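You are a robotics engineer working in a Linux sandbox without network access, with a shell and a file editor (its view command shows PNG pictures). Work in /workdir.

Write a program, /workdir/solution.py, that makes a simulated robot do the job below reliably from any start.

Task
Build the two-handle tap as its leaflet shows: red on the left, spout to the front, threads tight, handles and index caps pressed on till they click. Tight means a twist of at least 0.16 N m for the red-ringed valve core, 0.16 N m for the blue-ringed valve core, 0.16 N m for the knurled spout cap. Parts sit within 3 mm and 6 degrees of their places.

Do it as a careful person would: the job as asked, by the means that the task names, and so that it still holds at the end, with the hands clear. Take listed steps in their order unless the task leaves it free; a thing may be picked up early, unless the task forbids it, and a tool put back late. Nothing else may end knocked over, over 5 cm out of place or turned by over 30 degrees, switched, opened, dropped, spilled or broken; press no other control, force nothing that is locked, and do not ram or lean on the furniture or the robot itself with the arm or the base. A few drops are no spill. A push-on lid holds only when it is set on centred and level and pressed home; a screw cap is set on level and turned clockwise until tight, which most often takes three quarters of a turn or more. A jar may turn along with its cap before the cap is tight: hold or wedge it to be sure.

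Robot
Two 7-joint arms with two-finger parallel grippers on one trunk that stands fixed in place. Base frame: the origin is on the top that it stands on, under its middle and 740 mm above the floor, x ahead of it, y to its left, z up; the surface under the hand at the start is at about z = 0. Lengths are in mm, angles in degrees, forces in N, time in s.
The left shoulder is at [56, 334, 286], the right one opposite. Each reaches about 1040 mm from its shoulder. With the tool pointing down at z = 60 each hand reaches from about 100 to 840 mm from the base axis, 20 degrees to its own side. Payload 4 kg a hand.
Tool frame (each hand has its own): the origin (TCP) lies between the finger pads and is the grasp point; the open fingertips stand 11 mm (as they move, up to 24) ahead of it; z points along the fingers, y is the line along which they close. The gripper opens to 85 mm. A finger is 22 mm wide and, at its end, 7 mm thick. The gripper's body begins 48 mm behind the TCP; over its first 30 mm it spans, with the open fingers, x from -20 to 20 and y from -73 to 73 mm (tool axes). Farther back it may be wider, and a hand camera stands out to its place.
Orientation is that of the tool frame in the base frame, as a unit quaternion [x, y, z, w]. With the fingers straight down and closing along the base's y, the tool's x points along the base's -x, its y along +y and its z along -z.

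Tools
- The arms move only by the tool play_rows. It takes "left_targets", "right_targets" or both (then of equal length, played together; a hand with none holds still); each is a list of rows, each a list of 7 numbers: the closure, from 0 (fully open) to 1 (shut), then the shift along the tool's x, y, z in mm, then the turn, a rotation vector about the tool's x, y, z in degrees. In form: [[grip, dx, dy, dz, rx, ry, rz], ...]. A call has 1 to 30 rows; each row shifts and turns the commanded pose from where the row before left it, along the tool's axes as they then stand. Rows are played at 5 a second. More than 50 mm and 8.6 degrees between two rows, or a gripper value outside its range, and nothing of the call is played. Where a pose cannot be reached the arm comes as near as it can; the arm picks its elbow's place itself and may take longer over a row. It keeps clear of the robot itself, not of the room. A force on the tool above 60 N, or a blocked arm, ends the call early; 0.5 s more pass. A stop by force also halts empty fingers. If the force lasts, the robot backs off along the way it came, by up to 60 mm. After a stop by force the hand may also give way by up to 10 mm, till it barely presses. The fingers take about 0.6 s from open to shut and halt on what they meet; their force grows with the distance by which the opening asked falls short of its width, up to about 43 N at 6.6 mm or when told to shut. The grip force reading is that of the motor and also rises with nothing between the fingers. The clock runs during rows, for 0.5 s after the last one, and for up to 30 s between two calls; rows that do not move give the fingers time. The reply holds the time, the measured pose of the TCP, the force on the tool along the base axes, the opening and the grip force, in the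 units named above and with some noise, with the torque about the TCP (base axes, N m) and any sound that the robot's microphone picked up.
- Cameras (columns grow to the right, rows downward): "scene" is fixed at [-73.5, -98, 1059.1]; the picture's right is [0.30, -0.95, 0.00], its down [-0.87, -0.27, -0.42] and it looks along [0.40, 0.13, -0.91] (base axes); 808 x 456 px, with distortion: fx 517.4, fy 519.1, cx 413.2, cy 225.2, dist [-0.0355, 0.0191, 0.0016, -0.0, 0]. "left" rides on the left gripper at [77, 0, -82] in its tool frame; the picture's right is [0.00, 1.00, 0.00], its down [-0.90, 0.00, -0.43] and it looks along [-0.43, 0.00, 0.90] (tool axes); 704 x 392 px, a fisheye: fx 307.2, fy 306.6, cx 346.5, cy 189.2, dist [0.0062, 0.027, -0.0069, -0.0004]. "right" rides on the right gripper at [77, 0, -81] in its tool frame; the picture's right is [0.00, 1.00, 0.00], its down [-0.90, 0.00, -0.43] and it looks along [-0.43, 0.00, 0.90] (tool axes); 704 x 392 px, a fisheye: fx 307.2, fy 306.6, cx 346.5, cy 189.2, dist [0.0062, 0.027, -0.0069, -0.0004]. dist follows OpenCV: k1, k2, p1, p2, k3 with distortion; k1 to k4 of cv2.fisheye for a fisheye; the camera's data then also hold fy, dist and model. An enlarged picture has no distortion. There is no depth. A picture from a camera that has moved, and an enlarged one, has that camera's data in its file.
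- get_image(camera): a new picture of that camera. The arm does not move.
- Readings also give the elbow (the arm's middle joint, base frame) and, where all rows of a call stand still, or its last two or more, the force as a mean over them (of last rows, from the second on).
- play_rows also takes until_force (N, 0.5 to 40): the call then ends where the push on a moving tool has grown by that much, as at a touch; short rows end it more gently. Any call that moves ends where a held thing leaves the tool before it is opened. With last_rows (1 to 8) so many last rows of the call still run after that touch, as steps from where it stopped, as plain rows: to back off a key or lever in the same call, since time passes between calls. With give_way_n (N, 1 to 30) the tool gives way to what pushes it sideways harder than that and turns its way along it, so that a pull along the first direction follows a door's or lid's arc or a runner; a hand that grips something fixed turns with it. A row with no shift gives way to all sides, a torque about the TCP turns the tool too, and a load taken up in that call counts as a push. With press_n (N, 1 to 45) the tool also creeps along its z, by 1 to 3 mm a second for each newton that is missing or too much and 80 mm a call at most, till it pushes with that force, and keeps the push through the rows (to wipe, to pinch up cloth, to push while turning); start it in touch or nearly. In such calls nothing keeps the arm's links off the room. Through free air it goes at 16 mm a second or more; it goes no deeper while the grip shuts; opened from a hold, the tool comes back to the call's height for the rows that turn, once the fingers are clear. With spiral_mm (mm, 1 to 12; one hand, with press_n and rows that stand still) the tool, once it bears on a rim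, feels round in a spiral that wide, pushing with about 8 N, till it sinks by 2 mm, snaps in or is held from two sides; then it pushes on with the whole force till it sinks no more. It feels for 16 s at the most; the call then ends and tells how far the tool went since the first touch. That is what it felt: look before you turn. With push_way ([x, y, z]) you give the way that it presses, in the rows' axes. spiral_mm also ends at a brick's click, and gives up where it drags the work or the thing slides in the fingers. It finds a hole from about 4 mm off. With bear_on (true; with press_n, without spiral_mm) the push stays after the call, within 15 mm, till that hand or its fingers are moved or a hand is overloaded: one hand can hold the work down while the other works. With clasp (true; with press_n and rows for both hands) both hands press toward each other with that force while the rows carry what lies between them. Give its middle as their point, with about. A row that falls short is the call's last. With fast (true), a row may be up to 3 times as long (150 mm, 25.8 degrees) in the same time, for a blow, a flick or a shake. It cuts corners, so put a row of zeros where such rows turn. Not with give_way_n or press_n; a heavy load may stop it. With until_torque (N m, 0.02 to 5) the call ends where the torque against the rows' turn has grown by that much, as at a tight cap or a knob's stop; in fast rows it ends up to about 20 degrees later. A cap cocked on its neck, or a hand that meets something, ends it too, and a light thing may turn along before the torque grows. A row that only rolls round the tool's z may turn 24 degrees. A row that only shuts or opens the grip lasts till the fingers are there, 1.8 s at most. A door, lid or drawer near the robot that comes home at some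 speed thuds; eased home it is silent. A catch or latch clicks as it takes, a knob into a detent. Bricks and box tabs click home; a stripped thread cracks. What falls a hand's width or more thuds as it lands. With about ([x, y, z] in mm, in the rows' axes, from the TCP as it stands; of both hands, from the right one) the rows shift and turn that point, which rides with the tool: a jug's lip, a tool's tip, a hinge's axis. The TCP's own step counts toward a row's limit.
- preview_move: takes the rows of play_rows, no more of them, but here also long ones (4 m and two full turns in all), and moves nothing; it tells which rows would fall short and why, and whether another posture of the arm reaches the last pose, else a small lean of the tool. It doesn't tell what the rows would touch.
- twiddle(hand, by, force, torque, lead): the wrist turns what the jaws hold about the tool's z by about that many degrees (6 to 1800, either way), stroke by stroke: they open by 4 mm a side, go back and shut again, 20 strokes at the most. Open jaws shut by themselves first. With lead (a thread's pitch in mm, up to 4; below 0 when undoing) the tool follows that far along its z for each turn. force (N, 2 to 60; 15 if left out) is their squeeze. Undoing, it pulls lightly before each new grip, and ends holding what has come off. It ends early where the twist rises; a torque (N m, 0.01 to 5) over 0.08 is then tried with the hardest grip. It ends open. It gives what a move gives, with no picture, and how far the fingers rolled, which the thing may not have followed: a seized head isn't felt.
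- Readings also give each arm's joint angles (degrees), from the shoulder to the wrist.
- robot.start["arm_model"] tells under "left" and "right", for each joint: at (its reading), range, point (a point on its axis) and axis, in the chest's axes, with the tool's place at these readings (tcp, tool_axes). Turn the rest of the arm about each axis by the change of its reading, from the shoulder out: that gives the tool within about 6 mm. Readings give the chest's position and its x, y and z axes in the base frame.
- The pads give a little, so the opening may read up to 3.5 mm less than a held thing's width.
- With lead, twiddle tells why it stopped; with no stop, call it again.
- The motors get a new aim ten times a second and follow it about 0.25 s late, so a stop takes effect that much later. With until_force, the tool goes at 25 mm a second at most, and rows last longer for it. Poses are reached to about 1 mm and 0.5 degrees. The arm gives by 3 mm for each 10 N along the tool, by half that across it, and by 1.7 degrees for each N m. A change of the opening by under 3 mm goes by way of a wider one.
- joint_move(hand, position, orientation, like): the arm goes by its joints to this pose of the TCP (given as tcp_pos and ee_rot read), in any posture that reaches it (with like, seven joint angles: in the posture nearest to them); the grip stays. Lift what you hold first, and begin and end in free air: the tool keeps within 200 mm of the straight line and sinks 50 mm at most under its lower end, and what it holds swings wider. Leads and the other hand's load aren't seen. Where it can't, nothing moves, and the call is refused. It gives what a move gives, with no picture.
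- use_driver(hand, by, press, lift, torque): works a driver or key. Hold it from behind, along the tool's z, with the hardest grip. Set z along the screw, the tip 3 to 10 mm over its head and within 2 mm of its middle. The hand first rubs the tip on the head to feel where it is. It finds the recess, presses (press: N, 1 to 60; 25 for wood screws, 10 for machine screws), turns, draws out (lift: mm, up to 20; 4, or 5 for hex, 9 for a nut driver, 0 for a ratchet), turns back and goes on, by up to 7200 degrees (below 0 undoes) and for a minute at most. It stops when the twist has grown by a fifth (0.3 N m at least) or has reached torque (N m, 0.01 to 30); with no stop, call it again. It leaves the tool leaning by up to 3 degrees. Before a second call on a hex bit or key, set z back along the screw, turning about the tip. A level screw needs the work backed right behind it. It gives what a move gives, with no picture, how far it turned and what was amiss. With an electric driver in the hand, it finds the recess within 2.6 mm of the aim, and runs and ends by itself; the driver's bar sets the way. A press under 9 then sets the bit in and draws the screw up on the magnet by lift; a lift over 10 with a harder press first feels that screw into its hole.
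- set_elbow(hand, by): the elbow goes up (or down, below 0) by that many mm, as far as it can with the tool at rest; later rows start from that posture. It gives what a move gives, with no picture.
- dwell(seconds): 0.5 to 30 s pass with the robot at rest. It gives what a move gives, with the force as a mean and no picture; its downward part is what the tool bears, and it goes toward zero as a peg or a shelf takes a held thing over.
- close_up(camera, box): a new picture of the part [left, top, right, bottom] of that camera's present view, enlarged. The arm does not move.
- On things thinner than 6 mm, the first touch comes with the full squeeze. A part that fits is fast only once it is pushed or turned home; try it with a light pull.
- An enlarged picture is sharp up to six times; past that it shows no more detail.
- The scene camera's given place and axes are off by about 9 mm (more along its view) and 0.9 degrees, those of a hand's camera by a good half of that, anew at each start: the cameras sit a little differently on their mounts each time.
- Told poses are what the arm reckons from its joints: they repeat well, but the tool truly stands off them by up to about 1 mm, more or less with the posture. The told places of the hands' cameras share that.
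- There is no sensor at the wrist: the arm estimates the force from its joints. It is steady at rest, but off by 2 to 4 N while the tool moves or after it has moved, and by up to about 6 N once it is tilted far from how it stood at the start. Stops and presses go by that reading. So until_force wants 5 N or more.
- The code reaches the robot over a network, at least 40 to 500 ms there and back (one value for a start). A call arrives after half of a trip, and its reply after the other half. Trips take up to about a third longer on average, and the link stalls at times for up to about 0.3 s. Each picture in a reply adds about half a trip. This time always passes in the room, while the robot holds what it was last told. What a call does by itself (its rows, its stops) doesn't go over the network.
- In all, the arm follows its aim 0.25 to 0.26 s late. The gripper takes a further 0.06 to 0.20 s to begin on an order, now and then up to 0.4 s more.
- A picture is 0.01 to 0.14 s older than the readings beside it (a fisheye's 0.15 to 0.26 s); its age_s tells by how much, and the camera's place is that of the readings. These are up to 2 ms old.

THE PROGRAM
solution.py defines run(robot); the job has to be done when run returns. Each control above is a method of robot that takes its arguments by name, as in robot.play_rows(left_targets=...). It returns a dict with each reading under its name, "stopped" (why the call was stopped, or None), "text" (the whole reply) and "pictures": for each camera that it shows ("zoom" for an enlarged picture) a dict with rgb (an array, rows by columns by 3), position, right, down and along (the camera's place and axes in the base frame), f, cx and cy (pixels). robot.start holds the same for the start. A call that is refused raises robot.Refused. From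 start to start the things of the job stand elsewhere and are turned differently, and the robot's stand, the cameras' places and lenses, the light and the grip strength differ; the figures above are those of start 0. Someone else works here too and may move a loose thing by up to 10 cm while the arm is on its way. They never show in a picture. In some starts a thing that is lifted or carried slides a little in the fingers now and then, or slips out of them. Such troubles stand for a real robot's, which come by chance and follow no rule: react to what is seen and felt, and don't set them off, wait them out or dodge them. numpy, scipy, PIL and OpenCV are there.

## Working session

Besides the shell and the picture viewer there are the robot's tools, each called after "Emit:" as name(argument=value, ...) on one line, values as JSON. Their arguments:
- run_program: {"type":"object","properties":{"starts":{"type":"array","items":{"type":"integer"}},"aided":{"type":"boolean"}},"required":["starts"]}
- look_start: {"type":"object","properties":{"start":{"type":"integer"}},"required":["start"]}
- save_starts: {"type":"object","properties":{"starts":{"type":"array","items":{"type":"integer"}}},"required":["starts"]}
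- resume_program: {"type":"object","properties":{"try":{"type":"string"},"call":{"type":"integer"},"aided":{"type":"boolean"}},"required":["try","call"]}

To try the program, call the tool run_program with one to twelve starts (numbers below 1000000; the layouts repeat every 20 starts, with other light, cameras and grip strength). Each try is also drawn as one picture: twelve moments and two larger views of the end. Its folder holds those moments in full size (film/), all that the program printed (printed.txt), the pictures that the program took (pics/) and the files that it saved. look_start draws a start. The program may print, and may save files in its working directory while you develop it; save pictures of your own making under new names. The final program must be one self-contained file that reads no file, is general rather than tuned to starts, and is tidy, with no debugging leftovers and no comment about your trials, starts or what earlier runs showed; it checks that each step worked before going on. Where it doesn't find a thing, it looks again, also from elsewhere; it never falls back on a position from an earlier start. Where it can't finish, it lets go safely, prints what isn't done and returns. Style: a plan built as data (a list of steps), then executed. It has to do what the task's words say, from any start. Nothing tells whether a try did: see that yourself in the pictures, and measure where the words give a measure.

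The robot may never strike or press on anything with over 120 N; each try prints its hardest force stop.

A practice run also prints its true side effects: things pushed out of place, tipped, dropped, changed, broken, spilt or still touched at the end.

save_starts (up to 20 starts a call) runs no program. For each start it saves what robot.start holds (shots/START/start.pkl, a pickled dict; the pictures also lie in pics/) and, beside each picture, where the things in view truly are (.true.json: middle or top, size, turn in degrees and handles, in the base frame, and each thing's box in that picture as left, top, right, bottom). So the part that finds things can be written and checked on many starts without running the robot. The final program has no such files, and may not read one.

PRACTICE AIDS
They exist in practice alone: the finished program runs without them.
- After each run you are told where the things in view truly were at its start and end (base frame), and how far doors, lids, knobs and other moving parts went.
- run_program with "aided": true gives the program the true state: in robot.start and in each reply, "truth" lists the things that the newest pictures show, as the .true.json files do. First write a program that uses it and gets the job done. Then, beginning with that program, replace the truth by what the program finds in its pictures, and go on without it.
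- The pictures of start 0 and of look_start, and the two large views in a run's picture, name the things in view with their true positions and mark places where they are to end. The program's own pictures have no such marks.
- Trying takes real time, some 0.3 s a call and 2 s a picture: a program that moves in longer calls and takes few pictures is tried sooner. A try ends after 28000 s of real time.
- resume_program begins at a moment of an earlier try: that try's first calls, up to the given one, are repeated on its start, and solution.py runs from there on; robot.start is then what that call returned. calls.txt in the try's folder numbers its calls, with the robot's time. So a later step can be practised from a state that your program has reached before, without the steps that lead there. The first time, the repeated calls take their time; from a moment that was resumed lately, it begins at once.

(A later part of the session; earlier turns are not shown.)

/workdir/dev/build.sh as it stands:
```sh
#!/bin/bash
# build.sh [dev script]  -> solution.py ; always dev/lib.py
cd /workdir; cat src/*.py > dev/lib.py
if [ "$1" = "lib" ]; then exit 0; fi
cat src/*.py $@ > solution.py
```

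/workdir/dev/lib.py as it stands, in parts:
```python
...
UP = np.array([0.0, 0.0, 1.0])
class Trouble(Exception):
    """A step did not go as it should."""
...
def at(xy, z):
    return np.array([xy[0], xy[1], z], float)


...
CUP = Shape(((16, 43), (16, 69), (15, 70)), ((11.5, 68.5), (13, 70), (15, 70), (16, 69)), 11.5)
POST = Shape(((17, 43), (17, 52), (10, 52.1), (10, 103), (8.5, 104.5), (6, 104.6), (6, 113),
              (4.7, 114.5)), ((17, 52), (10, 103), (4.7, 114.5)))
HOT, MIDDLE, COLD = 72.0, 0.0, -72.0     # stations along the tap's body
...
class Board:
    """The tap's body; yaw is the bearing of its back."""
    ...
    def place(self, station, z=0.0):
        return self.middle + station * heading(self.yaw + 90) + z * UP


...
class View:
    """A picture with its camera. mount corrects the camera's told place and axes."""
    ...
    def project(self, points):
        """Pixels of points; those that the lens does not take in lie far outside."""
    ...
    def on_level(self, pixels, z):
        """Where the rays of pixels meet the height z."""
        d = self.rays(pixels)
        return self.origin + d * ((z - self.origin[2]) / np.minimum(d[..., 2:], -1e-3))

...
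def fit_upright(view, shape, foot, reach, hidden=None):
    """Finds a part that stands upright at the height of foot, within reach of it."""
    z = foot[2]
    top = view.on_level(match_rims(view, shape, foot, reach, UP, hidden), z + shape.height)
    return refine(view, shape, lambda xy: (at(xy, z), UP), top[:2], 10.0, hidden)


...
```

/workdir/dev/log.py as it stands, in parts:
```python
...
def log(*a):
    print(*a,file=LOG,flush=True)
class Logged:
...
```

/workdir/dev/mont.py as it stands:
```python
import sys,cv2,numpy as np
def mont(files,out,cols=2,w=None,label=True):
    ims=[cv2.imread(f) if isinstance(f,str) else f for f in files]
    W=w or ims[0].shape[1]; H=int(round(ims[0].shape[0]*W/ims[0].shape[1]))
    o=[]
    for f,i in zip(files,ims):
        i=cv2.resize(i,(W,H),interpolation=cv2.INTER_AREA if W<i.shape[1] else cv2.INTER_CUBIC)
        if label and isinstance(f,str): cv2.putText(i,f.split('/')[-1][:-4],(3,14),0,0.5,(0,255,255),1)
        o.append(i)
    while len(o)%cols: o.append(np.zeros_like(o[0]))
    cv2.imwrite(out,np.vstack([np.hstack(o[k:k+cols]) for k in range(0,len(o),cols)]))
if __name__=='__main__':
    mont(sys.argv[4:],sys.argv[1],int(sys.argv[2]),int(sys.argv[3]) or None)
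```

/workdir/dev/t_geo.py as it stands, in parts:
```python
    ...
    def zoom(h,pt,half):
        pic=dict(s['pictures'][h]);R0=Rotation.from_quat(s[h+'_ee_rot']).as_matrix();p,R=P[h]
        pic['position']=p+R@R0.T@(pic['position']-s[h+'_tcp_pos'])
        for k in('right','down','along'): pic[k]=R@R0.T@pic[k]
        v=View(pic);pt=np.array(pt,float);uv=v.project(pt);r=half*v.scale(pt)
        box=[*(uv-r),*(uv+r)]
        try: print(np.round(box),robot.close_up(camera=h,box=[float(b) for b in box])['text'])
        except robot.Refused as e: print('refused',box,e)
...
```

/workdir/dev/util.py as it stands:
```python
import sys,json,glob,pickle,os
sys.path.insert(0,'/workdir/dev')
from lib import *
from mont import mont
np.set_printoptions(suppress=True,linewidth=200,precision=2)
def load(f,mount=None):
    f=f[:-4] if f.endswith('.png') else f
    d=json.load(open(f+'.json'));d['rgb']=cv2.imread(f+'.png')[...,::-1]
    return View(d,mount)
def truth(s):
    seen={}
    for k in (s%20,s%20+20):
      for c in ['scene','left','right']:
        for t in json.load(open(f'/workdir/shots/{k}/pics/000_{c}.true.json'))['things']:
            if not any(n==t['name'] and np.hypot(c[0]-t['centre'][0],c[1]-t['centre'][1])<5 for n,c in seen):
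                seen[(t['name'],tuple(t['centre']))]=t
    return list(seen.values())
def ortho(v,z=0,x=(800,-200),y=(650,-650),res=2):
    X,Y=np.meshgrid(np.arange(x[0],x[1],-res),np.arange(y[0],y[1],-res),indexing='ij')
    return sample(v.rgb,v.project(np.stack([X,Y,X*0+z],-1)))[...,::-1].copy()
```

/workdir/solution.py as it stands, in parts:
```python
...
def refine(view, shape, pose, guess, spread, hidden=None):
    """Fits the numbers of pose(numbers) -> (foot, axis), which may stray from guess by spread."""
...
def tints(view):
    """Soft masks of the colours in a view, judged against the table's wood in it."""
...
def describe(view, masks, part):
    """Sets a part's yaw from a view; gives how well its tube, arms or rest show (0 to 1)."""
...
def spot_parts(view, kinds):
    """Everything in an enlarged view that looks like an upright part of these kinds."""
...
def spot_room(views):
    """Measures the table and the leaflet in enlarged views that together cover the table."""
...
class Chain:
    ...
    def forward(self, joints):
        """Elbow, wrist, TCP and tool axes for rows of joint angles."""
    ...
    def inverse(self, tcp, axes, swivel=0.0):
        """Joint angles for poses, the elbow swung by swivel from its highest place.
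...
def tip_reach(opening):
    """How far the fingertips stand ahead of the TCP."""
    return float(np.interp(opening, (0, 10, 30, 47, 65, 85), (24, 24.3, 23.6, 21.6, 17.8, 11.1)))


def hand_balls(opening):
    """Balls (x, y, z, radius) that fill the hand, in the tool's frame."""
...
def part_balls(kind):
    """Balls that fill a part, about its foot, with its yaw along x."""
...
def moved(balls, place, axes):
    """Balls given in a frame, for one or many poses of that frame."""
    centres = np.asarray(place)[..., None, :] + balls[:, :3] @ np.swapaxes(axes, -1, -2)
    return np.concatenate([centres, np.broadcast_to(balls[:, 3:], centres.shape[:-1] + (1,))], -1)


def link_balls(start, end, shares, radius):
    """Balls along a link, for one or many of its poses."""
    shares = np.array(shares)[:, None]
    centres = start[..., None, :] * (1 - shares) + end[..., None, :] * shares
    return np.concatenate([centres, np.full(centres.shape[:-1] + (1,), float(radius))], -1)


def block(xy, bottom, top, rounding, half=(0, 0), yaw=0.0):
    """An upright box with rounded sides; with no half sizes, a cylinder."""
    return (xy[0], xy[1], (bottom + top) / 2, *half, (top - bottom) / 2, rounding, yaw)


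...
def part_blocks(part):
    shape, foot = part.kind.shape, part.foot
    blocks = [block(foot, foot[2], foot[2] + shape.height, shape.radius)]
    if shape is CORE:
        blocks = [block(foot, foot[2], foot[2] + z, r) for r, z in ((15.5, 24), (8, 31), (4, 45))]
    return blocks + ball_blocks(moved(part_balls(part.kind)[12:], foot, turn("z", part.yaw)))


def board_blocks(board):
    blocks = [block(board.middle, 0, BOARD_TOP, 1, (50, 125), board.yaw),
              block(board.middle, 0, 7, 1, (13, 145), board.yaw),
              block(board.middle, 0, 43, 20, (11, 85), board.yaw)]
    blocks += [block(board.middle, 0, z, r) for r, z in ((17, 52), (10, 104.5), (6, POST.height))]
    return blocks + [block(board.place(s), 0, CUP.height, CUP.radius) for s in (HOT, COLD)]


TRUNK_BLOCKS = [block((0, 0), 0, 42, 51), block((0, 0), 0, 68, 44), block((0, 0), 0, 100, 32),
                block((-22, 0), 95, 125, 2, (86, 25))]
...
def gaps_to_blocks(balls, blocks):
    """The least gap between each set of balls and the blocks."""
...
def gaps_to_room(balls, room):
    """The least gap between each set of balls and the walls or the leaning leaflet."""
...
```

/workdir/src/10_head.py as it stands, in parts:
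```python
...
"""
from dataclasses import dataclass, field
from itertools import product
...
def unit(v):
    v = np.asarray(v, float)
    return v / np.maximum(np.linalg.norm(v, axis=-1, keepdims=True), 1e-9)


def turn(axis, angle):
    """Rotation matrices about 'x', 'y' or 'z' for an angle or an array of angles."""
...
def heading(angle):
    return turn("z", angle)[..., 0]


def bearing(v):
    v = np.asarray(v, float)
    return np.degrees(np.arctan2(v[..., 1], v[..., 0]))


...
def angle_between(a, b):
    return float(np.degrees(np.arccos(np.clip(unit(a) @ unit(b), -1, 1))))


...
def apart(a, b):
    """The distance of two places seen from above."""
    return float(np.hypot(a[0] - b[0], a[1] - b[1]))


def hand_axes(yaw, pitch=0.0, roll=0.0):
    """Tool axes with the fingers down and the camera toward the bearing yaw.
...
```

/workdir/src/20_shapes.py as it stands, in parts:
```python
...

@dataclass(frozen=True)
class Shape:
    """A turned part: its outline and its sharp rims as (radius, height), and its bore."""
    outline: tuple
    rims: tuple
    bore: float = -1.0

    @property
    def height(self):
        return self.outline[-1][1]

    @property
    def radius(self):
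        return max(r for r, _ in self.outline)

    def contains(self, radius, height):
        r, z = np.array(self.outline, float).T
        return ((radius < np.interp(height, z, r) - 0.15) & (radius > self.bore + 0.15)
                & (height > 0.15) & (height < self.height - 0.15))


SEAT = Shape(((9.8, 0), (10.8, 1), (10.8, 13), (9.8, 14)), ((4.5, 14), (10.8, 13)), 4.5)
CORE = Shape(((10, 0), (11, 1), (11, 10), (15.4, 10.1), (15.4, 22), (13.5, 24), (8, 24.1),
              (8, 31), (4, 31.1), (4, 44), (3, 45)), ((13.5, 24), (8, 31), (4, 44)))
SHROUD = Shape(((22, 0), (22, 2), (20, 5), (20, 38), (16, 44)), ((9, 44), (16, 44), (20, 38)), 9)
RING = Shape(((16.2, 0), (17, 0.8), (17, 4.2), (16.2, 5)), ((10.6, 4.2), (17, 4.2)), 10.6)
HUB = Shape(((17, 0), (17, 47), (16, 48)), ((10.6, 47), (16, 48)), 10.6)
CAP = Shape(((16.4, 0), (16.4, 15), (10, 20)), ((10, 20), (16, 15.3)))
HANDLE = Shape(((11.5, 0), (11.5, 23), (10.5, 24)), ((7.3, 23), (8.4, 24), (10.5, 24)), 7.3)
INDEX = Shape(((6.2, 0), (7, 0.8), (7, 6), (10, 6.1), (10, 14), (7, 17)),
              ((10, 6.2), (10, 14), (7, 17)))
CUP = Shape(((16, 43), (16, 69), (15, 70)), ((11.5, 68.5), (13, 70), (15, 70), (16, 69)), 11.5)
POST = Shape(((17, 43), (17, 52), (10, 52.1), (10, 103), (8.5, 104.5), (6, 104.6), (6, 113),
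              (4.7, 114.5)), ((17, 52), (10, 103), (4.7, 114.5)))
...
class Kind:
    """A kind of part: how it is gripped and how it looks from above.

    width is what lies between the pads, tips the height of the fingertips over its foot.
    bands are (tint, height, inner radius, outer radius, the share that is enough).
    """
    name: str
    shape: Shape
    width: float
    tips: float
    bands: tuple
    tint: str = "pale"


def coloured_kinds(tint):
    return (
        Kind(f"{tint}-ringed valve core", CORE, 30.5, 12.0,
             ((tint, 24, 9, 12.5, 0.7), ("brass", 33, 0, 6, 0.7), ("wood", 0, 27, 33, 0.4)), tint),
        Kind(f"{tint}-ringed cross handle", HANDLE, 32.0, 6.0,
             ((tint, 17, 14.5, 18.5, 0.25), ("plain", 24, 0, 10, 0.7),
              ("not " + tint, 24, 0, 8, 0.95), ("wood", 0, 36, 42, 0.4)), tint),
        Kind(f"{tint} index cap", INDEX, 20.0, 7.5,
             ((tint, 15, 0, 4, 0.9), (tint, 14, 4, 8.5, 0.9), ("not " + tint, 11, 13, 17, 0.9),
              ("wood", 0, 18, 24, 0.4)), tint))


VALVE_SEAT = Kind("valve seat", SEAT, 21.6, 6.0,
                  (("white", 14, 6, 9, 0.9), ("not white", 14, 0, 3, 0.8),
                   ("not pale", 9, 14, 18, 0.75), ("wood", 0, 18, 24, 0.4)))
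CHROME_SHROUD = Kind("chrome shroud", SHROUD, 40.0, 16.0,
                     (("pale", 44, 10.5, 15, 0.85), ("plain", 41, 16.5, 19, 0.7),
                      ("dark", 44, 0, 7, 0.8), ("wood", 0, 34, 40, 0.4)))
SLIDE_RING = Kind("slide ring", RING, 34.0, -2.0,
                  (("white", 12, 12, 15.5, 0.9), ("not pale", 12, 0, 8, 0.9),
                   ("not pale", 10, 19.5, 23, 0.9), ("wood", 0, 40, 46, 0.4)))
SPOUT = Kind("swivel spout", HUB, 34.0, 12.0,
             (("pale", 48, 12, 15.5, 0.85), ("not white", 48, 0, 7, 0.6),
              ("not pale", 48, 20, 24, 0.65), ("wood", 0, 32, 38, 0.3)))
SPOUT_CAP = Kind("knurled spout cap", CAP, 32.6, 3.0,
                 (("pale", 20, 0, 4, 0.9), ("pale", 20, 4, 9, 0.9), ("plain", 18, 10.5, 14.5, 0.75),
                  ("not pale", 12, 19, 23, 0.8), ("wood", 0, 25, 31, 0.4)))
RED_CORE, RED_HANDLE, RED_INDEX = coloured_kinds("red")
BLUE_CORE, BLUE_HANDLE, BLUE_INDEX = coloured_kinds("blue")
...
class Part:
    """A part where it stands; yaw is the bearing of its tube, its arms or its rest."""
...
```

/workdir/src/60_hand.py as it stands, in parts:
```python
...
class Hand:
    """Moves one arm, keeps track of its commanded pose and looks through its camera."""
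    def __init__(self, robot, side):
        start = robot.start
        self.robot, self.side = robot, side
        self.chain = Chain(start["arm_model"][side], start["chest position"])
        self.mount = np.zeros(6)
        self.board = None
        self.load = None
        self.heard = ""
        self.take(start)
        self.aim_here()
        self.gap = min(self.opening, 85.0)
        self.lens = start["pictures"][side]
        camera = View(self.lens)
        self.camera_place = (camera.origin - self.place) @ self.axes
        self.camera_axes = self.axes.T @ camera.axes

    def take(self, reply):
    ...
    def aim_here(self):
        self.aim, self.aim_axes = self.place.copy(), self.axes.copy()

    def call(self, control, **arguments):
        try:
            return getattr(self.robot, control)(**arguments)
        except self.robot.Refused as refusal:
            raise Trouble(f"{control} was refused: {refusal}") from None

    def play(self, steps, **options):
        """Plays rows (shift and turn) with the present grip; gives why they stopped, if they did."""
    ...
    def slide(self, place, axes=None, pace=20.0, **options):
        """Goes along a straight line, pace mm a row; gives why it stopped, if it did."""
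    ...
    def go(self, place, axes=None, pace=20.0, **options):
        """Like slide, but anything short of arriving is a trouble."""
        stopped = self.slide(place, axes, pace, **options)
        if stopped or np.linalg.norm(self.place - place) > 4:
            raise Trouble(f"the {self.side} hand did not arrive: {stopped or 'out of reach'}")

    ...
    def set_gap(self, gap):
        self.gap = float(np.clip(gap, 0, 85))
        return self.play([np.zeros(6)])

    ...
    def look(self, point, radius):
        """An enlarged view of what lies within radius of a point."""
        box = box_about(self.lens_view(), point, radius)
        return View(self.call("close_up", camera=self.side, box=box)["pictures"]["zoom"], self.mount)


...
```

View /workdir/dev/a.png

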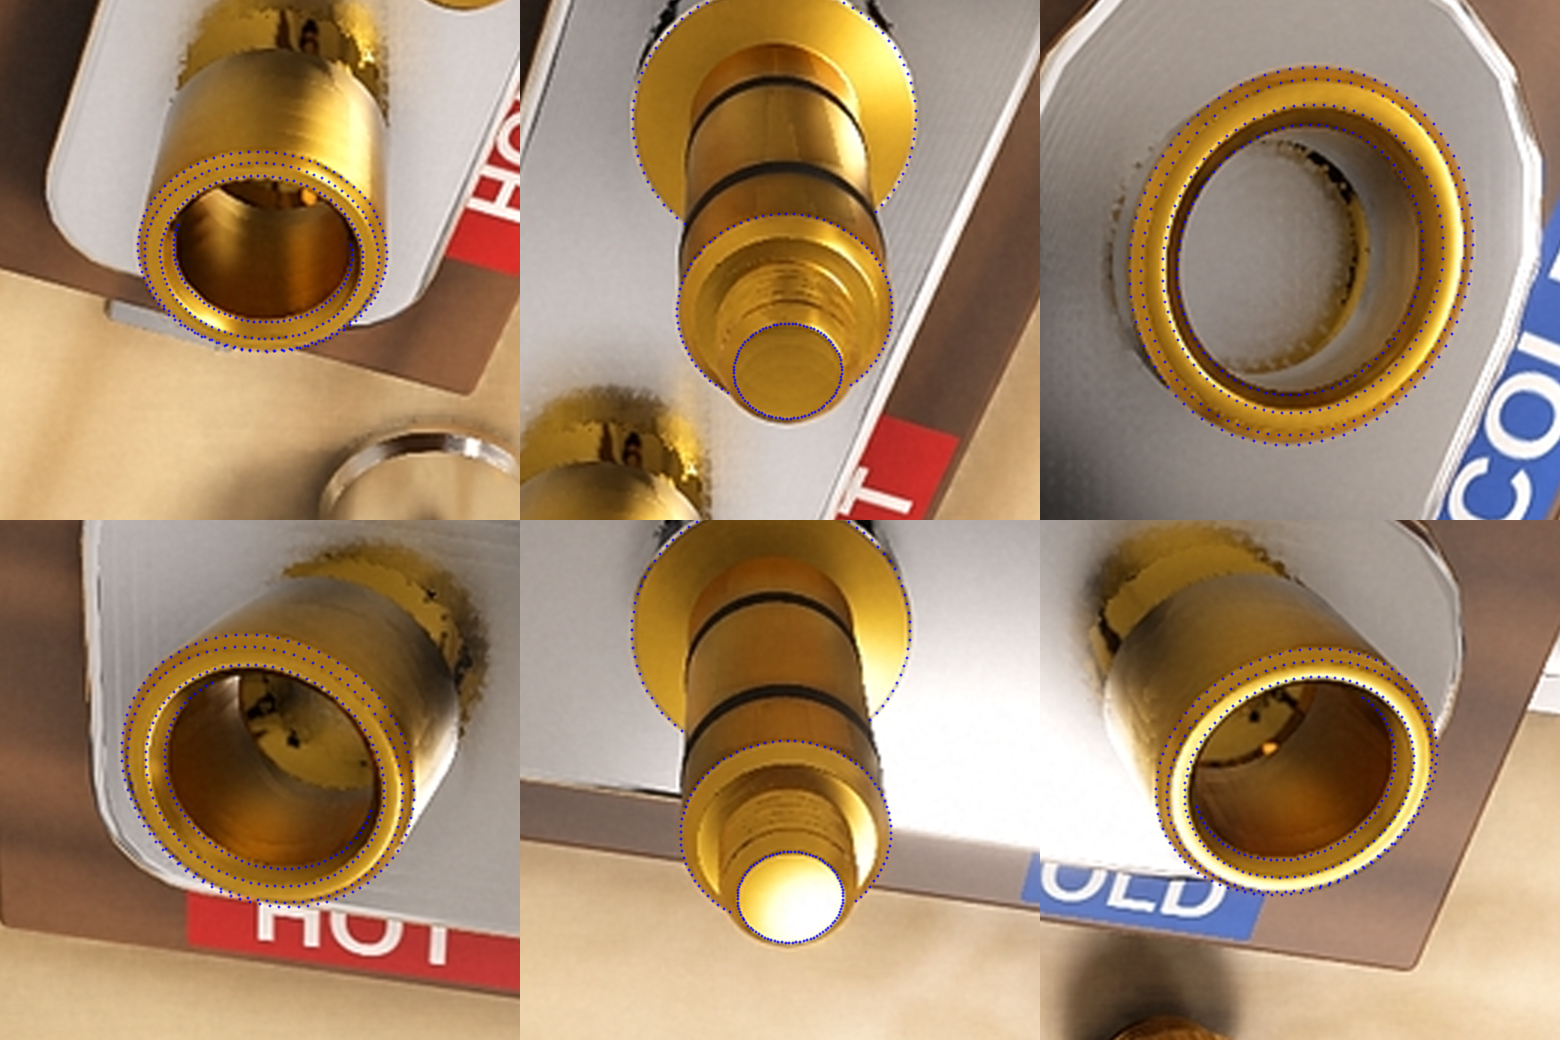

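```bash
cd /workdir && cat > src/36_calib.py <<'EOF'
def solve_mount(pictures, mount, board, reach):
    """The camera's mount and the tap's body that together explain pictures of the body.

    Also gives how far (mm) the cups and the post were seen from their places at the worst.
    """
    sights = []
    for picture, (shape, station) in product(pictures, ((CUP, HOT), (POST, MIDDLE), (CUP, COLD))):
        view = View(picture, mount)
        fit = fit_upright(view, shape, board.place(station), reach)
        if fit.quality > 0.3:
            z = fit.edges.circles[:, 1].mean()
            sights.append((picture, station, z, view.project(fit.foot + z * UP)))
    if len(sights) < 2 * len(pictures):
        raise Trouble("the cups and the post do not show clearly")

    def misses(numbers):
        body = Board(at(numbers[6:8], 0), numbers[8])
        return np.concatenate([
            (View(picture, numbers[:6]).on_level(pixel, z) - body.place(station))[:2]
            for picture, station, z, pixel in sights])

    numbers = least_squares(
        lambda n: np.append(misses(n), n[:6] / [25, 25, 25, 2.5, 2.5, 2.5]),
        [*mount, *board.middle[:2], board.yaw], loss="soft_l1", f_scale=0.3, max_nfev=30).x
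    return numbers[:6], Board(at(numbers[6:8], 0), numbers[8]), np.abs(misses(numbers)).max()


EOF
dev/build.sh lib; cat > /tmp/a.py <<'EOF'
import sys; sys.path.insert(0,'dev')
from util import *
import time
F=sorted(glob.glob('runs/009_start0/pics/*zoom.png'))[5:]
for fs in (F[:5],F[5:]):
    P=[load(f).picture for f in fs]
    m=np.zeros(6);b=Board(np.array([352.,6,0]),2.0)
    for n,reach in ((1,25),(5,20),(5,3)):
        t=time.time()
        m,b,w=solve_mount(P[:n],m,b,reach)
        print(n,m,b.middle,round(b.yaw,2),round(w,2),round(time.time()-t,1))
EOF
python /tmp/a.py; cat runs/008_start0/printed.txt | head -60 | cut -c1-250
```

```text
1 [ 0.01  2.26 -5.75 -0.    0.07  0.03] [348.34  -2.41   0.  ] -0.15 0.03 1.0
5 [-4.19 -1.32 -7.25  0.14 -0.43 -0.16] [356.28  -1.35   0.  ] -0.36 0.4 5.6
5 [-4.29 -1.33 -7.28  0.14 -0.41 -0.15] [356.27  -1.36   0.  ] -0.36 0.4 2.8
1 [-0.   -0.7   1.5  -0.16 -0.22 -0.1 ] [359.41   1.01   0.  ] -0.58 0.13 1.2
5 [-0.13  0.96  2.46 -0.33 -0.5  -0.19] [356.44   0.08   0.  ] -0.57 0.17 5.1
5 [-0.13  0.99  2.43 -0.32 -0.51 -0.18] [356.45   0.09   0.  ] -0.57 0.21 2.5
9.8 [ 21.  11.   0. 105.  -0.  64. -21.] [19.5, 11.3, -1.4, 104.9, 0.2, 63.8, -20.9] [-0.3 -0.1  0.2] None
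19.6 [-16.  21.  -0. 119. -61.  80. -39.] [-15.6, 21.2, 0.6, 118.9, -61.2, 79.9, -38.8] [0.4 0.4 0.3] None
[239. 140. 453. 353.] 2.87 times; it has an f, cx and cy of its own
25.7 [ 21.  11.   0. 105.  -0.  64.  69.] [20.5, 11.1, -0.4, 105.2, 0.2, 63.5, 68.7] [-0.1 -0.3 -0.4] None
[239. 140. 453. 353.] 2.87 times; it has an f, cx and cy of its own
[239. 140. 453. 353.] 2.87 times; it has an f, cx and cy of its own
34.8 [ 21.  -1.   0.  69.   3. 100. -12.] [24.3, -0.9, 3.5, 69.0, 2.8, 100.3, -11.8] [ 0.  -0.4  0.9] None
37.5 [ 17.  37.  -0.  91. -30.  99. -28.] [16.1, 36.9, -0.8, 91.5, -29.4, 99.0, -28.6] [-0.1  0.3 -0.5] None
41.4 [ 51.  25.   0. 102.   0.  53. -51.] [51.3, 24.9, 1.3, 101.8, -0.6, 53.6, -49.6] [ 0.2 -0.6  0.2] None
refused [np.float64(172.63122657408445), np.float64(-48.59240655024449), np.float64(519.1919164599717), np.float64(297.9682833356427)] -48.59240655024449 is not a number from 0 to 392
[409.  76. 512. 180.] 5.45 times; it has an f, cx and cy of its own
[272.  64. 419. 211.] 4.42 times; it has an f, cx and cy of its own
48.7 [ 45.  25.   0. 102.   0.  53.  45.] [44.5, 24.5, -0.2, 102.6, 0.0, 52.8, 45.5] [-0.1  0.2 -0.1] None
refused [np.float64(172.63122657408445), np.float64(-48.59240655024449), np.float64(519.1919164599717), np.float64(297.9682833356427)] -48.59240655024449 is not a number from 0 to 392
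[298. 179. 393. 274.] 7.16 times; it has an f, cx and cy of its own
[272.  64. 419. 211.] 4.42 times; it has an f, cx and cy of its own
54.2 [ 44.  28.   0.  97.  -0.  55. 106.] [40.9, 27.9, -3.9, 96.8, 2.1, 55.2, 104.2] [0.  0.2 0.1] None
refused [np.float64(172.6312265740907), np.float64(-48.59240655023815), np.float64(519.1919164599653), np.float64(297.96828333563656)] -48.59240655023815 is not a number from 0 to 392
[203. 130. 301. 229.] 6.32 times; it has an f, cx and cy of its own
[272.  64. 419. 211.] 4.42 times; it has an f, cx and cy of its own
68.2 [  51.   29.    0.   95.   -0.   56. -126.] [51.9, 28.7, 1.9, 95.2, -0.9, 56.1, -124.6] [-0.3  0.2  0.5] None
refused [np.float64(172.6312265740844), np.float64(-48.59240655024453), np.float64(519.1919164599716), np.float64(297.9682833356427)] -48.59240655024453 is not a number from 0 to 392
refused [np.float64(320.3477419836548), np.float64(-50.73003846516141), np.float64(438.4632774685275), np.float64(67.38549701971127)] -50.73003846516141 is not a number from 0 to 392
[272.  64. 419. 211.] 4.42 times; it has an f, cx and cy of its own
74.5 [ 48.  28.  -0.  99.   0.  53. -48.] [46.4, 27.8, -1.3, 99.0, 0.8, 53.2, -47.9] [0.4 0.3 0.1] None
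TOUCH 1 [362.0, -0.1, 138.5] [1.1, 1.3, 1.7] stopped in row 17 (right hand): the force on the tool changed by as much as was asked; the commanded pose now lies on the row's line, as far along as the tool got
84.2 [ 39.  28.   0. 111.   0.  41. -39.] [38.1, 28.2, -0.8, 110.8, 0.5, 41.0, -39.0] [ 0.   0.1 -0.2] None
TOUCH 1 [375.1, -75.6, 93.9] [-2.6, 2.0, 1.3] stopped in row 14 (right hand): the force on the tool changed by as much as was asked; the commanded pose now lies on the row's line, as far along as the tool got
92.4 [ 44.  33.   0. 110.   0.  37. -44.] [42.7, 32.5, -1.1, 109.0, 0.9, 38.8, -44.1] [ 1.5 -2.   5. ] stopped (right hand): the force on the tool passed its limit at 60 N (the readings are from after the stop); the commanded pose is now the measured
TOUCH 1 [363.8, -40.1, 85.0] [-0.6, 0.1, -0.2] stopped in row 3 (right hand): the force on the tool changed by as much as was asked; the commanded pose now lies on the row's line, as far along as the tool got
98.5 [ 48.  32.  -0. 116.   0.  33. -48.] [47.3, 31.9, -1.2, 115.2, 1.1, 33.3, -49.1] [-0.6  0.1  0. ] None
TOUCH 1 [319.9, -38.0, 68.1] [-0.6, 0.2, 0.2] stopped in row 4 (right hand): the force on the tool changed by as much as was asked; the commanded pose now lies on the row's line, as far along as the tool got
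105.4 [ 34.  27.  -0. 139.   0.  14. -34.] [33.1, 27.3, -1.1, 139.2, 2.2, 13.7, -35.9] [-0.4 -0.5  0. ] None
TOUCH 1 [280.3, -180.2, 23.8] [0.8, 2.8, -0.2] stopped in row 16 (right hand): the force on the tool changed by as much as was asked; the commanded pose now lies on the row's line, as far along as the tool got
114.0 [ 34.  27.  -0. 139.   0.  14. -34.] [33.2, 27.4, -1.0, 139.0, 2.1, 13.8, -35.9] [ 0.2  0.1 -0.5] None
TOUCH 0.65 [280.3, -180.0, 23.6] [-0.5, 1.2, 0.9] stopped in row 16 (right hand): the force on the tool changed by as much as was asked; the commanded pose now lies on the row's line, as far along as the tool got
122.9 [ 34.  27.  -0. 139.   0.  14. -34.] [33.3, 27.4, -0.9, 139.0, 1.9, 13.8, -35.7] [ 0.5  0.4 -0.7] None
TOUCH 0.45 [280.0, -180.1, 21.6] [-1.1, 0.5, 0.7] stopped in row 18 (right hand): the force on the tool changed by as much as was asked; the commanded pose now lies on the row's line, as far along as the tool got
132.2 [ 34.  27.  -0. 139.   0.  14. -34.] [33.5, 27.3, -0.8, 138.9, 1.7, 13.9, -35.6] [-0.1  0.3 -0.1] None
TOUCH 0 [280.1, -179.8, 11.1] [0.0, 0.7, 0.8] stopped in row 26 (right hand): the force on the tool changed by as much as was asked; the commanded pose now lies on the row's line, as far along as the tool got
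```

```bash
cd /workdir && python - <<'EOF'
import re
s=open('src/10_head.py').read()
s=s.replace("from dataclasses import dataclass, field","from dataclasses import dataclass, replace")
open('src/10_head.py','w').write(s)
s=open('src/20_shapes.py').read()
s=s.replace('''    bands are (tint, height, inner radius, outer radius, the share that is enough).
    """''','''    bands are (tint, height, inner radius, outer radius, the share that is enough).
    grips are the hand's yaws, from the part's own, at which it can be taken.
    """''')
s=s.replace('''    tint: str = "pale"
''','''    tint: str = "pale"
    grips: tuple = tuple(range(0, 360, 15))
''')
s=s.replace('''("wood", 0, 36, 42, 0.4)), tint),''','''("wood", 0, 36, 42, 0.4)), tint,
             (45, 135, 225, 315)),''')
s=s.replace('''SLIDE_RING = Kind("slide ring", RING, 34.0, -2.0,''','''SLIDE_RING = Kind("slide ring", RING, 34.0, -1.5,''')
s=s.replace('''("wood", 0, 40, 46, 0.4)))''','''("wood", 0, 40, 46, 0.4)),
                  grips=(-36, -18, 0, 18, 36, 144, 162, 180, 198, 216))''')
s=s.replace('''("wood", 0, 32, 38, 0.3)))''','''("wood", 0, 32, 38, 0.3)), grips=(180, 0))''')
open('src/20_shapes.py','w').write(s)
s=open('src/60_hand.py').read()
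s=s.replace('''        self.mount = np.zeros(6)
''','''        self.outward = np.sign(self.chain.shoulder[1])
        self.swivel = 0.0
        self.mount = np.zeros(6)
''')
s+='''@dataclass
class Stance:
    """A pose of a hand with the swing of its elbow."""
    hand: Hand
    place: np.ndarray
    axes: np.ndarray
    swivel: float = 0.0
    cost: float = 0.0

    def backed_to(self, z):
        """The stance drawn back along the fingers till the TCP is at least this high."""
        way = self.axes[:, 2] / self.axes[2, 2]
        return replace(self, place=self.place + way * max(z - self.place[2], 0))

    def solve(self):
        return self.hand.chain.inverse(self.place, self.axes, self.swivel)


def stance_by_base(hand, reach, inward, z, pitch=0.0):
    """A stance ahead of the hand's own base, turned inward by an angle."""
    yaw = -hand.outward * inward
    return Stance(hand, at(hand.chain.shoulder + reach * heading(yaw), z), hand_axes(yaw, pitch))


@dataclass
class Load:
    """A held part, with its foot and axes in the tool's frame."""
    part: Part
    foot: np.ndarray
    axes: np.ndarray


'''
open('src/60_hand.py','w').write(s)
EOF
cat > src/70_bench.py <<'EOF'
# ---------------------------------------------------------------- moving over the table

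NO_BALLS = np.zeros((0, 4))
CRUISE = 140.0      # with the TCP this high, hand and load pass over every loose part


class Bench:
    """What is known of the table, and the moves of the two hands over it."""

    def __init__(self, robot, kinds):
        self.hands = [Hand(robot, side) for side in ("left", "right")]
        self.wanted = list(kinds)
        self.room = self.board = None
        self.loose, self.fitted, self.mistaken = [], [], []

    def other(self, hand):
        return self.hands[hand is self.hands[0]]

    def blocks(self, skip=None):
        parts = [part for part in self.loose + self.fitted if part is not skip]
        return board_blocks(self.board) + [b for part in parts for b in part_blocks(part)]

    def robot_blocks(self):
        return TRUNK_BLOCKS + [block(hand.chain.shoulder, 0, 335, 48) for hand in self.hands]

    def clearance(self, hand, joints, gap, carried=NO_BALLS, skip=None):
        """How far an arm stays from everything, for rows of joint angles."""
        elbow, wrist, tcp, axes = hand.chain.forward(joints)
        other = self.other(hand)
        gripper = moved(np.vstack([hand_balls(gap), carried]), tcp, axes)
        upper = link_balls(hand.chain.shoulder + 0 * elbow, elbow, (0.25, 0.5, 0.75, 1), 46)
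        lower = np.concatenate([gripper, link_balls(elbow, wrist, (0, 0.33, 0.66), 48)], -2)
        robot = self.robot_blocks() + [block(other.chain.shoulder, 0, 750, 75),
                                       block(other.place, other.place[2] - 30, 1200, 110)]
        between = gripper[..., :, None, :3] - upper[..., None, :, :3]
        own = (np.linalg.norm(between, axis=-1).min(axis=-1) - gripper[..., 3] - 46).min(axis=-1)
        large = np.minimum.reduce([own, gaps_to_room(lower, self.room), gaps_to_blocks(lower, robot)])
        table = (gripper[..., 2] - gripper[..., 3]).min(axis=-1) + 10
        return np.minimum.reduce([large - 6, table, gaps_to_blocks(gripper, self.blocks(skip))])

    def best_stance(self, hand, places, axes, gap, costs=0.0, top=CRUISE, skip=None):
        """Of some poses, the best one that the hand can enter along its fingers from a height."""
        rise = np.maximum(top - places[:, 2:], 0) * np.array([0, 0.15, 0.4, 0.7, 1])
        ways = places[:, None] + rise[..., None] * (axes[:, :, 2] / axes[:, 2:, 2])[:, None]
        best = None
        for swivel in (0, 20, -20, 40, -40):
            if best and best.cost < 0.5 * abs(swivel):
                break
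            joints, spare = hand.chain.inverse(ways, axes[:, None], swivel)
            smooth = np.abs(np.diff(joints, axis=1)).max(axis=(1, 2)) < 40
            able = np.flatnonzero((spare.min(axis=1) > 3) & smooth)
            if not len(able):
                continue
            room = self.clearance(hand, joints[able], gap, skip=skip).min(axis=1)
            wrist = joints[able, 0, 6]
            cost = (np.broadcast_to(costs, len(places))[able] + 0.5 * abs(swivel)
                    + 3 * np.maximum(8 - room, 0) + 0.01 * np.abs(wrist - hand.joints[6])
                    + (wrist / 100) ** 4 + np.where(room < 1, np.inf, 0))
            if cost.min() < (best.cost if best else np.inf):
                k = able[cost.argmin()]
                best = Stance(hand, places[k], axes[k], swivel, cost.min())
        return best

    def passable(self, hand, stances):
        """Whether the arm can swing by its joints from where it is through these stances."""
        load = hand.load
        carried = moved(part_balls(load.part.kind), load.foot, load.axes) if load else NO_BALLS
        way = [hand.joints]
        for joints, spare in (stance.solve() for stance in stances):
            if spare < 1:
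                return False
            count = 2 + int(np.abs((joints - way[-1]) * [1, 1, 1, 1, 0.5, 0.5, 0.2]).max() / 1.5)
            way.extend(np.linspace(way[-1], joints, count))
        room = self.clearance(hand, np.array(way), hand.opening, carried)
        return room.min() >= min(12, room[0] - 1, room[-1] - 1)

    def swing(self, goal):
        """Takes a hand to a stance on a clear way."""
        hand = goal.hand
        here = Stance(hand, hand.aim, hand.aim_axes, hand.swivel)
        for z, detour in product((0, 180, 230, 300, 380), ([], [stance_by_base(hand, 380, 30, 330)])):
            stances = ([here.backed_to(z)] * bool(here.place[2] < z - 5) + detour
                       + [goal.backed_to(z)] * bool(goal.place[2] < z - 5) + [goal])
            if (z >= 230 or not detour) and self.passable(hand, stances):
                for stance in stances:
                    hand.swivel = stance.swivel
                    hand.swing(stance.place, stance.axes, stance.solve()[0])
                return
        raise Trouble(f"the {hand.side} hand has no clear way")

    def park(self, hand):
        rest = stance_by_base(hand, 445, 12, 650, -30)
        if np.linalg.norm(hand.place - rest.place) > 20:
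            self.swing(rest)

    def travel(self, goal):
        """Parks the other hand, then takes this one to a stance."""
        self.park(self.other(goal.hand))
        self.swing(goal)


EOF
cat > src/75_seek.py <<'EOF'
# ---------------------------------------------------------------- looking for the parts

# Stances (reach, inward, height, pitch), each with the spots (ahead, outward) seen from it.
SURVEY = (((350, 13, 520, -15), ((480, 390), (380, 70))),
          ((335, 20, 420, 4), ((150, 400), (110, 130))))
SECOND_SURVEY = (((400, 30, 430, -12), ((500, 260), (330, -60))),
                 ((300, 2, 400, 0), ((250, 430), (120, 200))))


def in_the_open(bench, hand_body, view, parts):
    """Those of the parts seen in a view that stand free on the table with nothing before them."""
    if not parts:
        return []
    feet = np.array([part.foot for part in parts])
    tops = feet + [[0, 0, part.kind.shape.height] for part in parts]
    rays, to_hand = unit(tops - view.origin), hand_body[:, :3] - view.origin
    along = rays @ to_hand.T
    beside = np.sqrt(np.maximum((to_hand ** 2).sum(axis=1) - along ** 2, 0))
    covered = ((along > 30) & (beside < hand_body[:, 3] + 2)).any(axis=1)
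    sight = np.concatenate([link_balls(tops, tops - 400 * rays, np.linspace(0, 1, 41), 3),
                            link_balls(feet, tops, (0.5,), 8)], axis=1)
    gaps = np.minimum(gaps_to_room(sight, bench.room),
                      gaps_to_blocks(sight, board_blocks(bench.board) + bench.robot_blocks()
                                     + [b for part in bench.fitted for b in part_blocks(part)]))
    free = ~covered & (gaps > 0) & (feet[:, :2] > bench.room.low - 5).all(axis=1)
    return [part for part, ok in zip(parts, free) if ok]


def overlap(a, b):
    balls = moved(part_balls(a.kind), a.foot, turn("z", a.yaw))
    return gaps_to_blocks(balls, part_blocks(b)) < -3 or apart(a.foot, b.foot) < 18


def survey(bench, stations=SURVEY):
    """Looks over the whole table with both hands; gives each picture with its hand."""
    shots = []
    for pose, spots in stations:
        for hand in bench.hands:
            stance = stance_by_base(hand, *pose)
            if bench.room:
                bench.swing(stance)
            else:
                hand.swing(stance.place, stance.axes, stance.solve()[0])
            body = moved(hand_balls(hand.opening), hand.place, hand.axes)
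            shots += [(hand, body, hand.look(at((x, hand.outward * y), 0), 245).picture)
                      for x, y in spots]
    return shots


def take_stock(bench, shots):
    """Finds the loose parts in the pictures of a survey."""
    kinds, seen = list(dict.fromkeys(bench.wanted)), []
    for hand, body, picture in shots:
        view = View(picture, hand.mount)
        seen += in_the_open(bench, body, view, spot_parts(view, kinds))
    missing, bench.loose = list(bench.wanted), []
    for part in sorted(seen, key=lambda p: -p.score - 0.25 * (p.kind.tint != "pale")):
        wrong = any(p.kind is part.kind and apart(p.foot, part.foot) < 12 for p in bench.mistaken)
        if part.kind in missing and not wrong and not any(overlap(part, p) for p in bench.loose):
            missing.remove(part.kind)
            bench.loose.append(part)


def calibrate(bench, hand):
    """Measures how the hand's camera sits, and where this arm has the tap's body."""
    board, pictures = bench.board, []
    ahead = bearing(board.middle - hand.chain.shoulder)
    for yaw, z in ((0, 260), (-110, 170), (0, 170), (110, 170)):
        bench.travel(Stance(hand, board.place(MIDDLE, z), hand_axes(ahead + yaw)))
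        pictures.append(hand.look(board.place(MIDDLE, 75), 105).picture)
        if len(pictures) == 1:
            hand.mount, board, _ = solve_mount(pictures, hand.mount, board, 30)
    for reach in (22, 3):
        hand.mount, board, worst = solve_mount(pictures, hand.mount, board, reach)
    if worst > 2:
        raise Trouble(f"the {hand.side} camera's pictures of the body disagree")
    bench.board = hand.board = board


def look_closely(bench, hand, part):
    """Measures a part from where the hand is; tells whether it stands about where it was."""
    kind = part.kind
    extent = 45 * (kind is SPOUT)
    view = hand.look(part.foot + extent * heading(part.yaw) + UP * kind.shape.height / 2, 65 + extent)
    near = [p for p in spot_parts(view, [kind]) if apart(p.foot, part.foot) < 30]
    for seen in sorted(near, key=lambda p: -p.score):
        fit = fit_upright(view, kind.shape, seen.foot, 5)
        note(f"{kind.name} score {seen.score:.2f} quality {fit.quality:.2f} at {fit.foot} yaw {seen.yaw:.1f}")
        if fit.quality > 0.3:
            part.foot = fit.foot
            describe(view, tints(view), part)
            return True
    return False


def go_to_see(bench, hand, part, yaw):
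    """Takes a hand to where its camera looks down on a part, at about this yaw if it can."""
    yaws = yaw + np.arange(-180, 180, 20)
    top = part.foot + UP * part.kind.shape.height
    for back, z in ((0, CRUISE), (0, 200), (60, 240), (120, 280), (170, 330), (220, 380)):
        places, axes = at(part.foot, z) + back * heading(yaws), hand_axes(yaws)
        sight = link_balls(top + 0 * places, places + axes @ hand.camera_place,
                           np.linspace(0, 1, 30), 12)
        hidden = gaps_to_blocks(sight, bench.robot_blocks() + bench.blocks(part)) < 0
        stance = bench.best_stance(hand, places, axes, 85, 0.05 * abs(yaws - yaw) + 50 * hidden)
        if stance:
            return bench.travel(stance)
    raise Trouble(f"the {hand.side} hand cannot get a view of the {part.kind.name}")


EOF
cat > src/80_pick.py <<'EOF'
# ---------------------------------------------------------------- picking up

def grasp_poses(part, pitch):
    """The TCP's places and the tool's axes for all grips of a part at one pitch."""
    kind, lean = part.kind, np.radians(pitch)
    axes = hand_axes(part.yaw + np.array(kind.grips, float), pitch)
    pad = np.array([6 * np.sign(pitch), 0, tip_reach(kind.width) - 3])
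    tips = max(part.foot[2] + kind.tips, 0.8 + 7 * abs(np.sin(lean)))
    return at(part.foot, tips + 3 * np.cos(lean)) - axes @ pad, axes


def choose_grasp(bench, part, hands):
    """The best stance to grip a part, upright if any is, and the opening to come down with."""
    options = []
    for pitch, (spare, toll) in product((0, 15, -15, 25, -25, 35, -35, 43), ((18, 0), (9, 8))):
        toll += 0.5 * abs(pitch) + 25 * bool(pitch)
        if any(stance.cost <= toll + 3 for stance, _ in options):
            continue
        places, axes = grasp_poses(part, pitch)
        costs = toll + 4.0 * (part.kind is SPOUT) * np.arange(len(places))
        for hand in hands:
            stretch = abs(apart(part.foot, hand.chain.shoulder) - 400) / 100 + 2 * (hand.place[2] > 600)
            stance = bench.best_stance(hand, places, axes, part.kind.width + spare, costs + stretch,
                                       skip=part)
            if stance:
                options.append((stance, part.kind.width + spare))
    if not options:
        raise Trouble(f"there is no room to grip the {part.kind.name}")
    return min(options, key=lambda option: option[0].cost)


def holds(hand, kind):
    return -6 < hand.opening - kind.width < 3


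def lift(hand, z=CRUISE):
    hand.go(Stance(hand, hand.aim, hand.aim_axes).backed_to(z).place)


def pick(bench, part):
    """Grips a loose part and lifts it; gives the hand that has it."""
    kind = part.kind
    grasp, gap = choose_grasp(bench, part, bench.hands)
    hand = grasp.hand
    go_to_see(bench, hand, part, bearing(grasp.axes[:, 0]))
    if not look_closely(bench, hand, part):
        bench.loose.remove(part)
        bench.mistaken.append(part)
        raise Trouble(f"the {kind.name} is not where it was")
    grasp, gap = choose_grasp(bench, part, [hand])
    note(f"grasp {hand.side} {grasp.place} yaw {bearing(grasp.axes[:, 0]):.0f} tilt {angle_between(grasp.axes[:, 2], -UP):.0f} swivel {grasp.swivel} cost {grasp.cost:.1f} gap {gap}")
    hand.set_gap(gap)
    bench.travel(grasp.backed_to(CRUISE))
    hand.go(grasp.backed_to(grasp.place[2] + kind.shape.height + 12).place)
    hand.go(grasp.place, pace=5, until_force=9)
    hand.set_gap(0)
    if not holds(hand, kind):
        raise Trouble(f"the fingers missed the {kind.name}")
    foot = (part.foot - hand.place) @ hand.axes * [1, 0, 1]
    hand.load = Load(part, foot, hand.axes.T @ turn("z", part.yaw))
    bench.loose.remove(part)
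    lift(hand)
    return hand


def look_at_load(hand):
    """Measures how the held part sits between the fingers."""
    load = hand.load
    shape = load.part.kind.shape
    middle = hand.place + hand.axes @ (load.foot + load.axes[:, 2] * shape.height / 2)
    view = hand.look(middle, 38)

    def behind_fingers(points):
        x, y, z = np.moveaxis((points - hand.place) @ hand.axes, -1, 0)
        return (abs(x) < 12) & (abs(y) > hand.opening / 2 - 1) & (z < tip_reach(hand.opening) + 1)

    def pose(n):
        return (hand.place + hand.axes @ (load.foot + n[:3]),
                hand.axes @ turn("y", n[3]) @ load.axes[:, 2])

    fit = refine(view, shape, pose, np.zeros(4), np.array([1, 1, 1, 1]), behind_fingers)
    note(f"in hand: expected {load.foot} seen {(fit.foot - hand.place) @ hand.axes} axis {fit.axis @ hand.axes * 57.3} quality {fit.quality:.2f}")


def load_poses(hand, feet, yaws):
    """The TCP's places and the tool's axes that set the held part upright at feet and yaws."""
    axes = turn("z", yaws) @ hand.load.axes.T
    return feet - axes @ hand.load.foot, axes


def let_go(hand, spare=10):
    hand.set_gap(hand.load.part.kind.width + spare if hand.load else hand.opening + spare)
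    hand.load = None


EOF
cat > dev/t_first.py <<'EOF'
note=log
def tr(robot,name,near):
    T=[t for t in (robot.truth or []) if t['name']==name]
    if T:
        t=min(T,key=lambda t:apart(t['centre'],near));log('   TRUTH',t['name'],t['centre'],'yaw',t['yaw'],'tilt',t['tilt'],t['foot_top_z'],{k:v for k,v in t.items() if k not in('name','centre','yaw','tilt','foot_top_z','size','box')})
STEPS=[(VALVE_SEAT,HOT,70,65.5,'drop'),(VALVE_SEAT,COLD,70,65.5,'drop'),(RED_CORE,HOT,70,60,'screw'),(BLUE_CORE,COLD,70,60,'screw'),
 (CHROME_SHROUD,HOT,105,43,'set'),(CHROME_SHROUD,COLD,105,43,'set'),(SLIDE_RING,MIDDLE,114.5,55,'drop'),(SPOUT,MIDDLE,114.5,57,'set'),(SPOUT_CAP,MIDDLE,114.5,105,'screw'),
 (RED_HANDLE,HOT,105,91,'press'),(BLUE_HANDLE,COLD,105,91,'press'),(RED_INDEX,HOT,115,109,'press'),(BLUE_INDEX,COLD,115,109,'press')]
def run(robot):
    robot=Logged(robot)
    b=Bench(robot,[s[0] for s in STEPS])
    shots=survey(b)
    V=[View(p) for *_,p in shots]
    sc,b.board=max(map(spot_board,V),key=lambda x:x[0]);b.room=spot_room(V);log(sc,b.board,b.room)
    for h in b.hands:
        calibrate(b,h);log(h.mount,h.board)
    take_stock(b,shots)
    for p in b.loose: log(p.kind.name,p.foot,round(p.yaw),round(p.score,2))
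    for kind,station,entry,home,how in STEPS:
        log('=====',kind.name,time.process_time())
        part=min((p for p in b.loose if p.kind is kind),key=lambda p:apart(p.foot,b.board.place(station)))
        h=pick(b,part)
        yaws=h.board.yaw+(np.array([180.]) if kind is SPOUT else np.arange(0,360,90.) if kind.shape is HANDLE else np.arange(0,360,15.))
        st=b.best_stance(h,*load_poses(h,h.board.place(station,home),yaws),kind.width+10,top=180)
        zt=lambda z: st.place+(z-home)*UP
        b.travel(st.backed_to(max(180,zt(entry+30)[2])))
        look_at_load(h);tr(robot,kind.name,h.place)
        h.go(zt(entry+4))
        stop=h.slide(zt(home-(0 if how=='drop' else 3)),pace=3,until_force=8)
        log('   foot z',h.place[2]-st.place[2]+home,stop);tr(robot,kind.name,h.place)
        if how=='screw':
            for k in range(3):
                r=h.take(h.call('twiddle',hand=h.side,by=1500,force=25,torque=0.3,lead=2.0));h.aim_here();h.gap=h.opening
                log('   foot z',h.place[2]-st.place[2]+home);tr(robot,kind.name,h.place)
                if r['stopped'] or 'tight' in r['text']: break
        if how=='press':
            h.play([np.zeros(6)]*8,press_n=30)
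            log('   foot z',h.place[2]-st.place[2]+home);tr(robot,kind.name,h.place)
        let_go(h)
        lift(h,190);h.set_gap(85)
        b.fitted.append(Part(kind,h.board.place(station,home),yaws[0]))
        h.look(h.board.place(station,home+kind.shape.height/2),40);tr(robot,kind.name,h.place)
    for h in b.hands: b.park(h)
EOF
dev/build.sh dev/log.py dev/t_first.py; python -m pyflakes solution.py 2>&1 | head; python - <<'EOF'
import pickle,numpy as np
for s in range(20):
    st=pickle.load(open(f'/workdir/shots/{s}/start.pkl','rb'))
    print(s,np.round(st['left_tcp_pos']),round(st['left_joint angles'][6]),round(st['left_elbow'][1]),np.round(st['right_tcp_pos']),round(st['right_joint angles'][6]),end=' | ' if s%2==0 else '\n')
EOF
```

```text
python3.13: No module named pyflakes
0 [477. 331. 366.] 156 463 [372. -54. 299.] 136 | 1 [340. 162. 400.] 149 331 [ 360. -112.  384.] 141
2 [414. 201. 309.] 148 369 [ 407. -214.  390.] 142 | 3 [406. 215. 359.] 155 353 [ 427. -170.  314.] 142
4 [395. 235. 330.] 155 372 [372. -54. 314.] 136 | 5 [308. 448. 405.] -150 296 [374.  47. 275.] 130
6 [429. 166. 310.] 142 359 [ 425. -176.  348.] 146 | 7 [370.  69. 395.] 137 288 [ 452. -301.  308.] 138
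8 [397. 230. 344.] 161 336 [ 437. -144.  301.] 140 | 9 [397. 232. 374.] 158 354 [ 432. -158.  347.] 142
10 [367.  83. 330.] 138 295 [ 431. -331.  350.] 148 | 11 [388. 247. 304.] 164 335 [363. -96. 384.] 138
12 [478. 498. 349.] -140 303 [373.  52. 274.] 130 | 13 [368.  78. 389.] 140 286 [ 434. -327.  345.] 147
14 [466. 278. 356.] 156 413 [374. -40. 352.] 137 | 15 [416. 198. 330.] 154 338 [ 431. -161.  357.] 142
16 [399. 229. 324.] 149 395 [454. -73. 386.] 143 | 17 [400. 227. 346.] 160 339 [ 448. -104.  312.] 138
18 [326. 189. 378.] 152 341 [ 434. -150.  329.] 141 | 19 [375. 265. 365.] 168 336 [ 355. -125.  394.] 142
```

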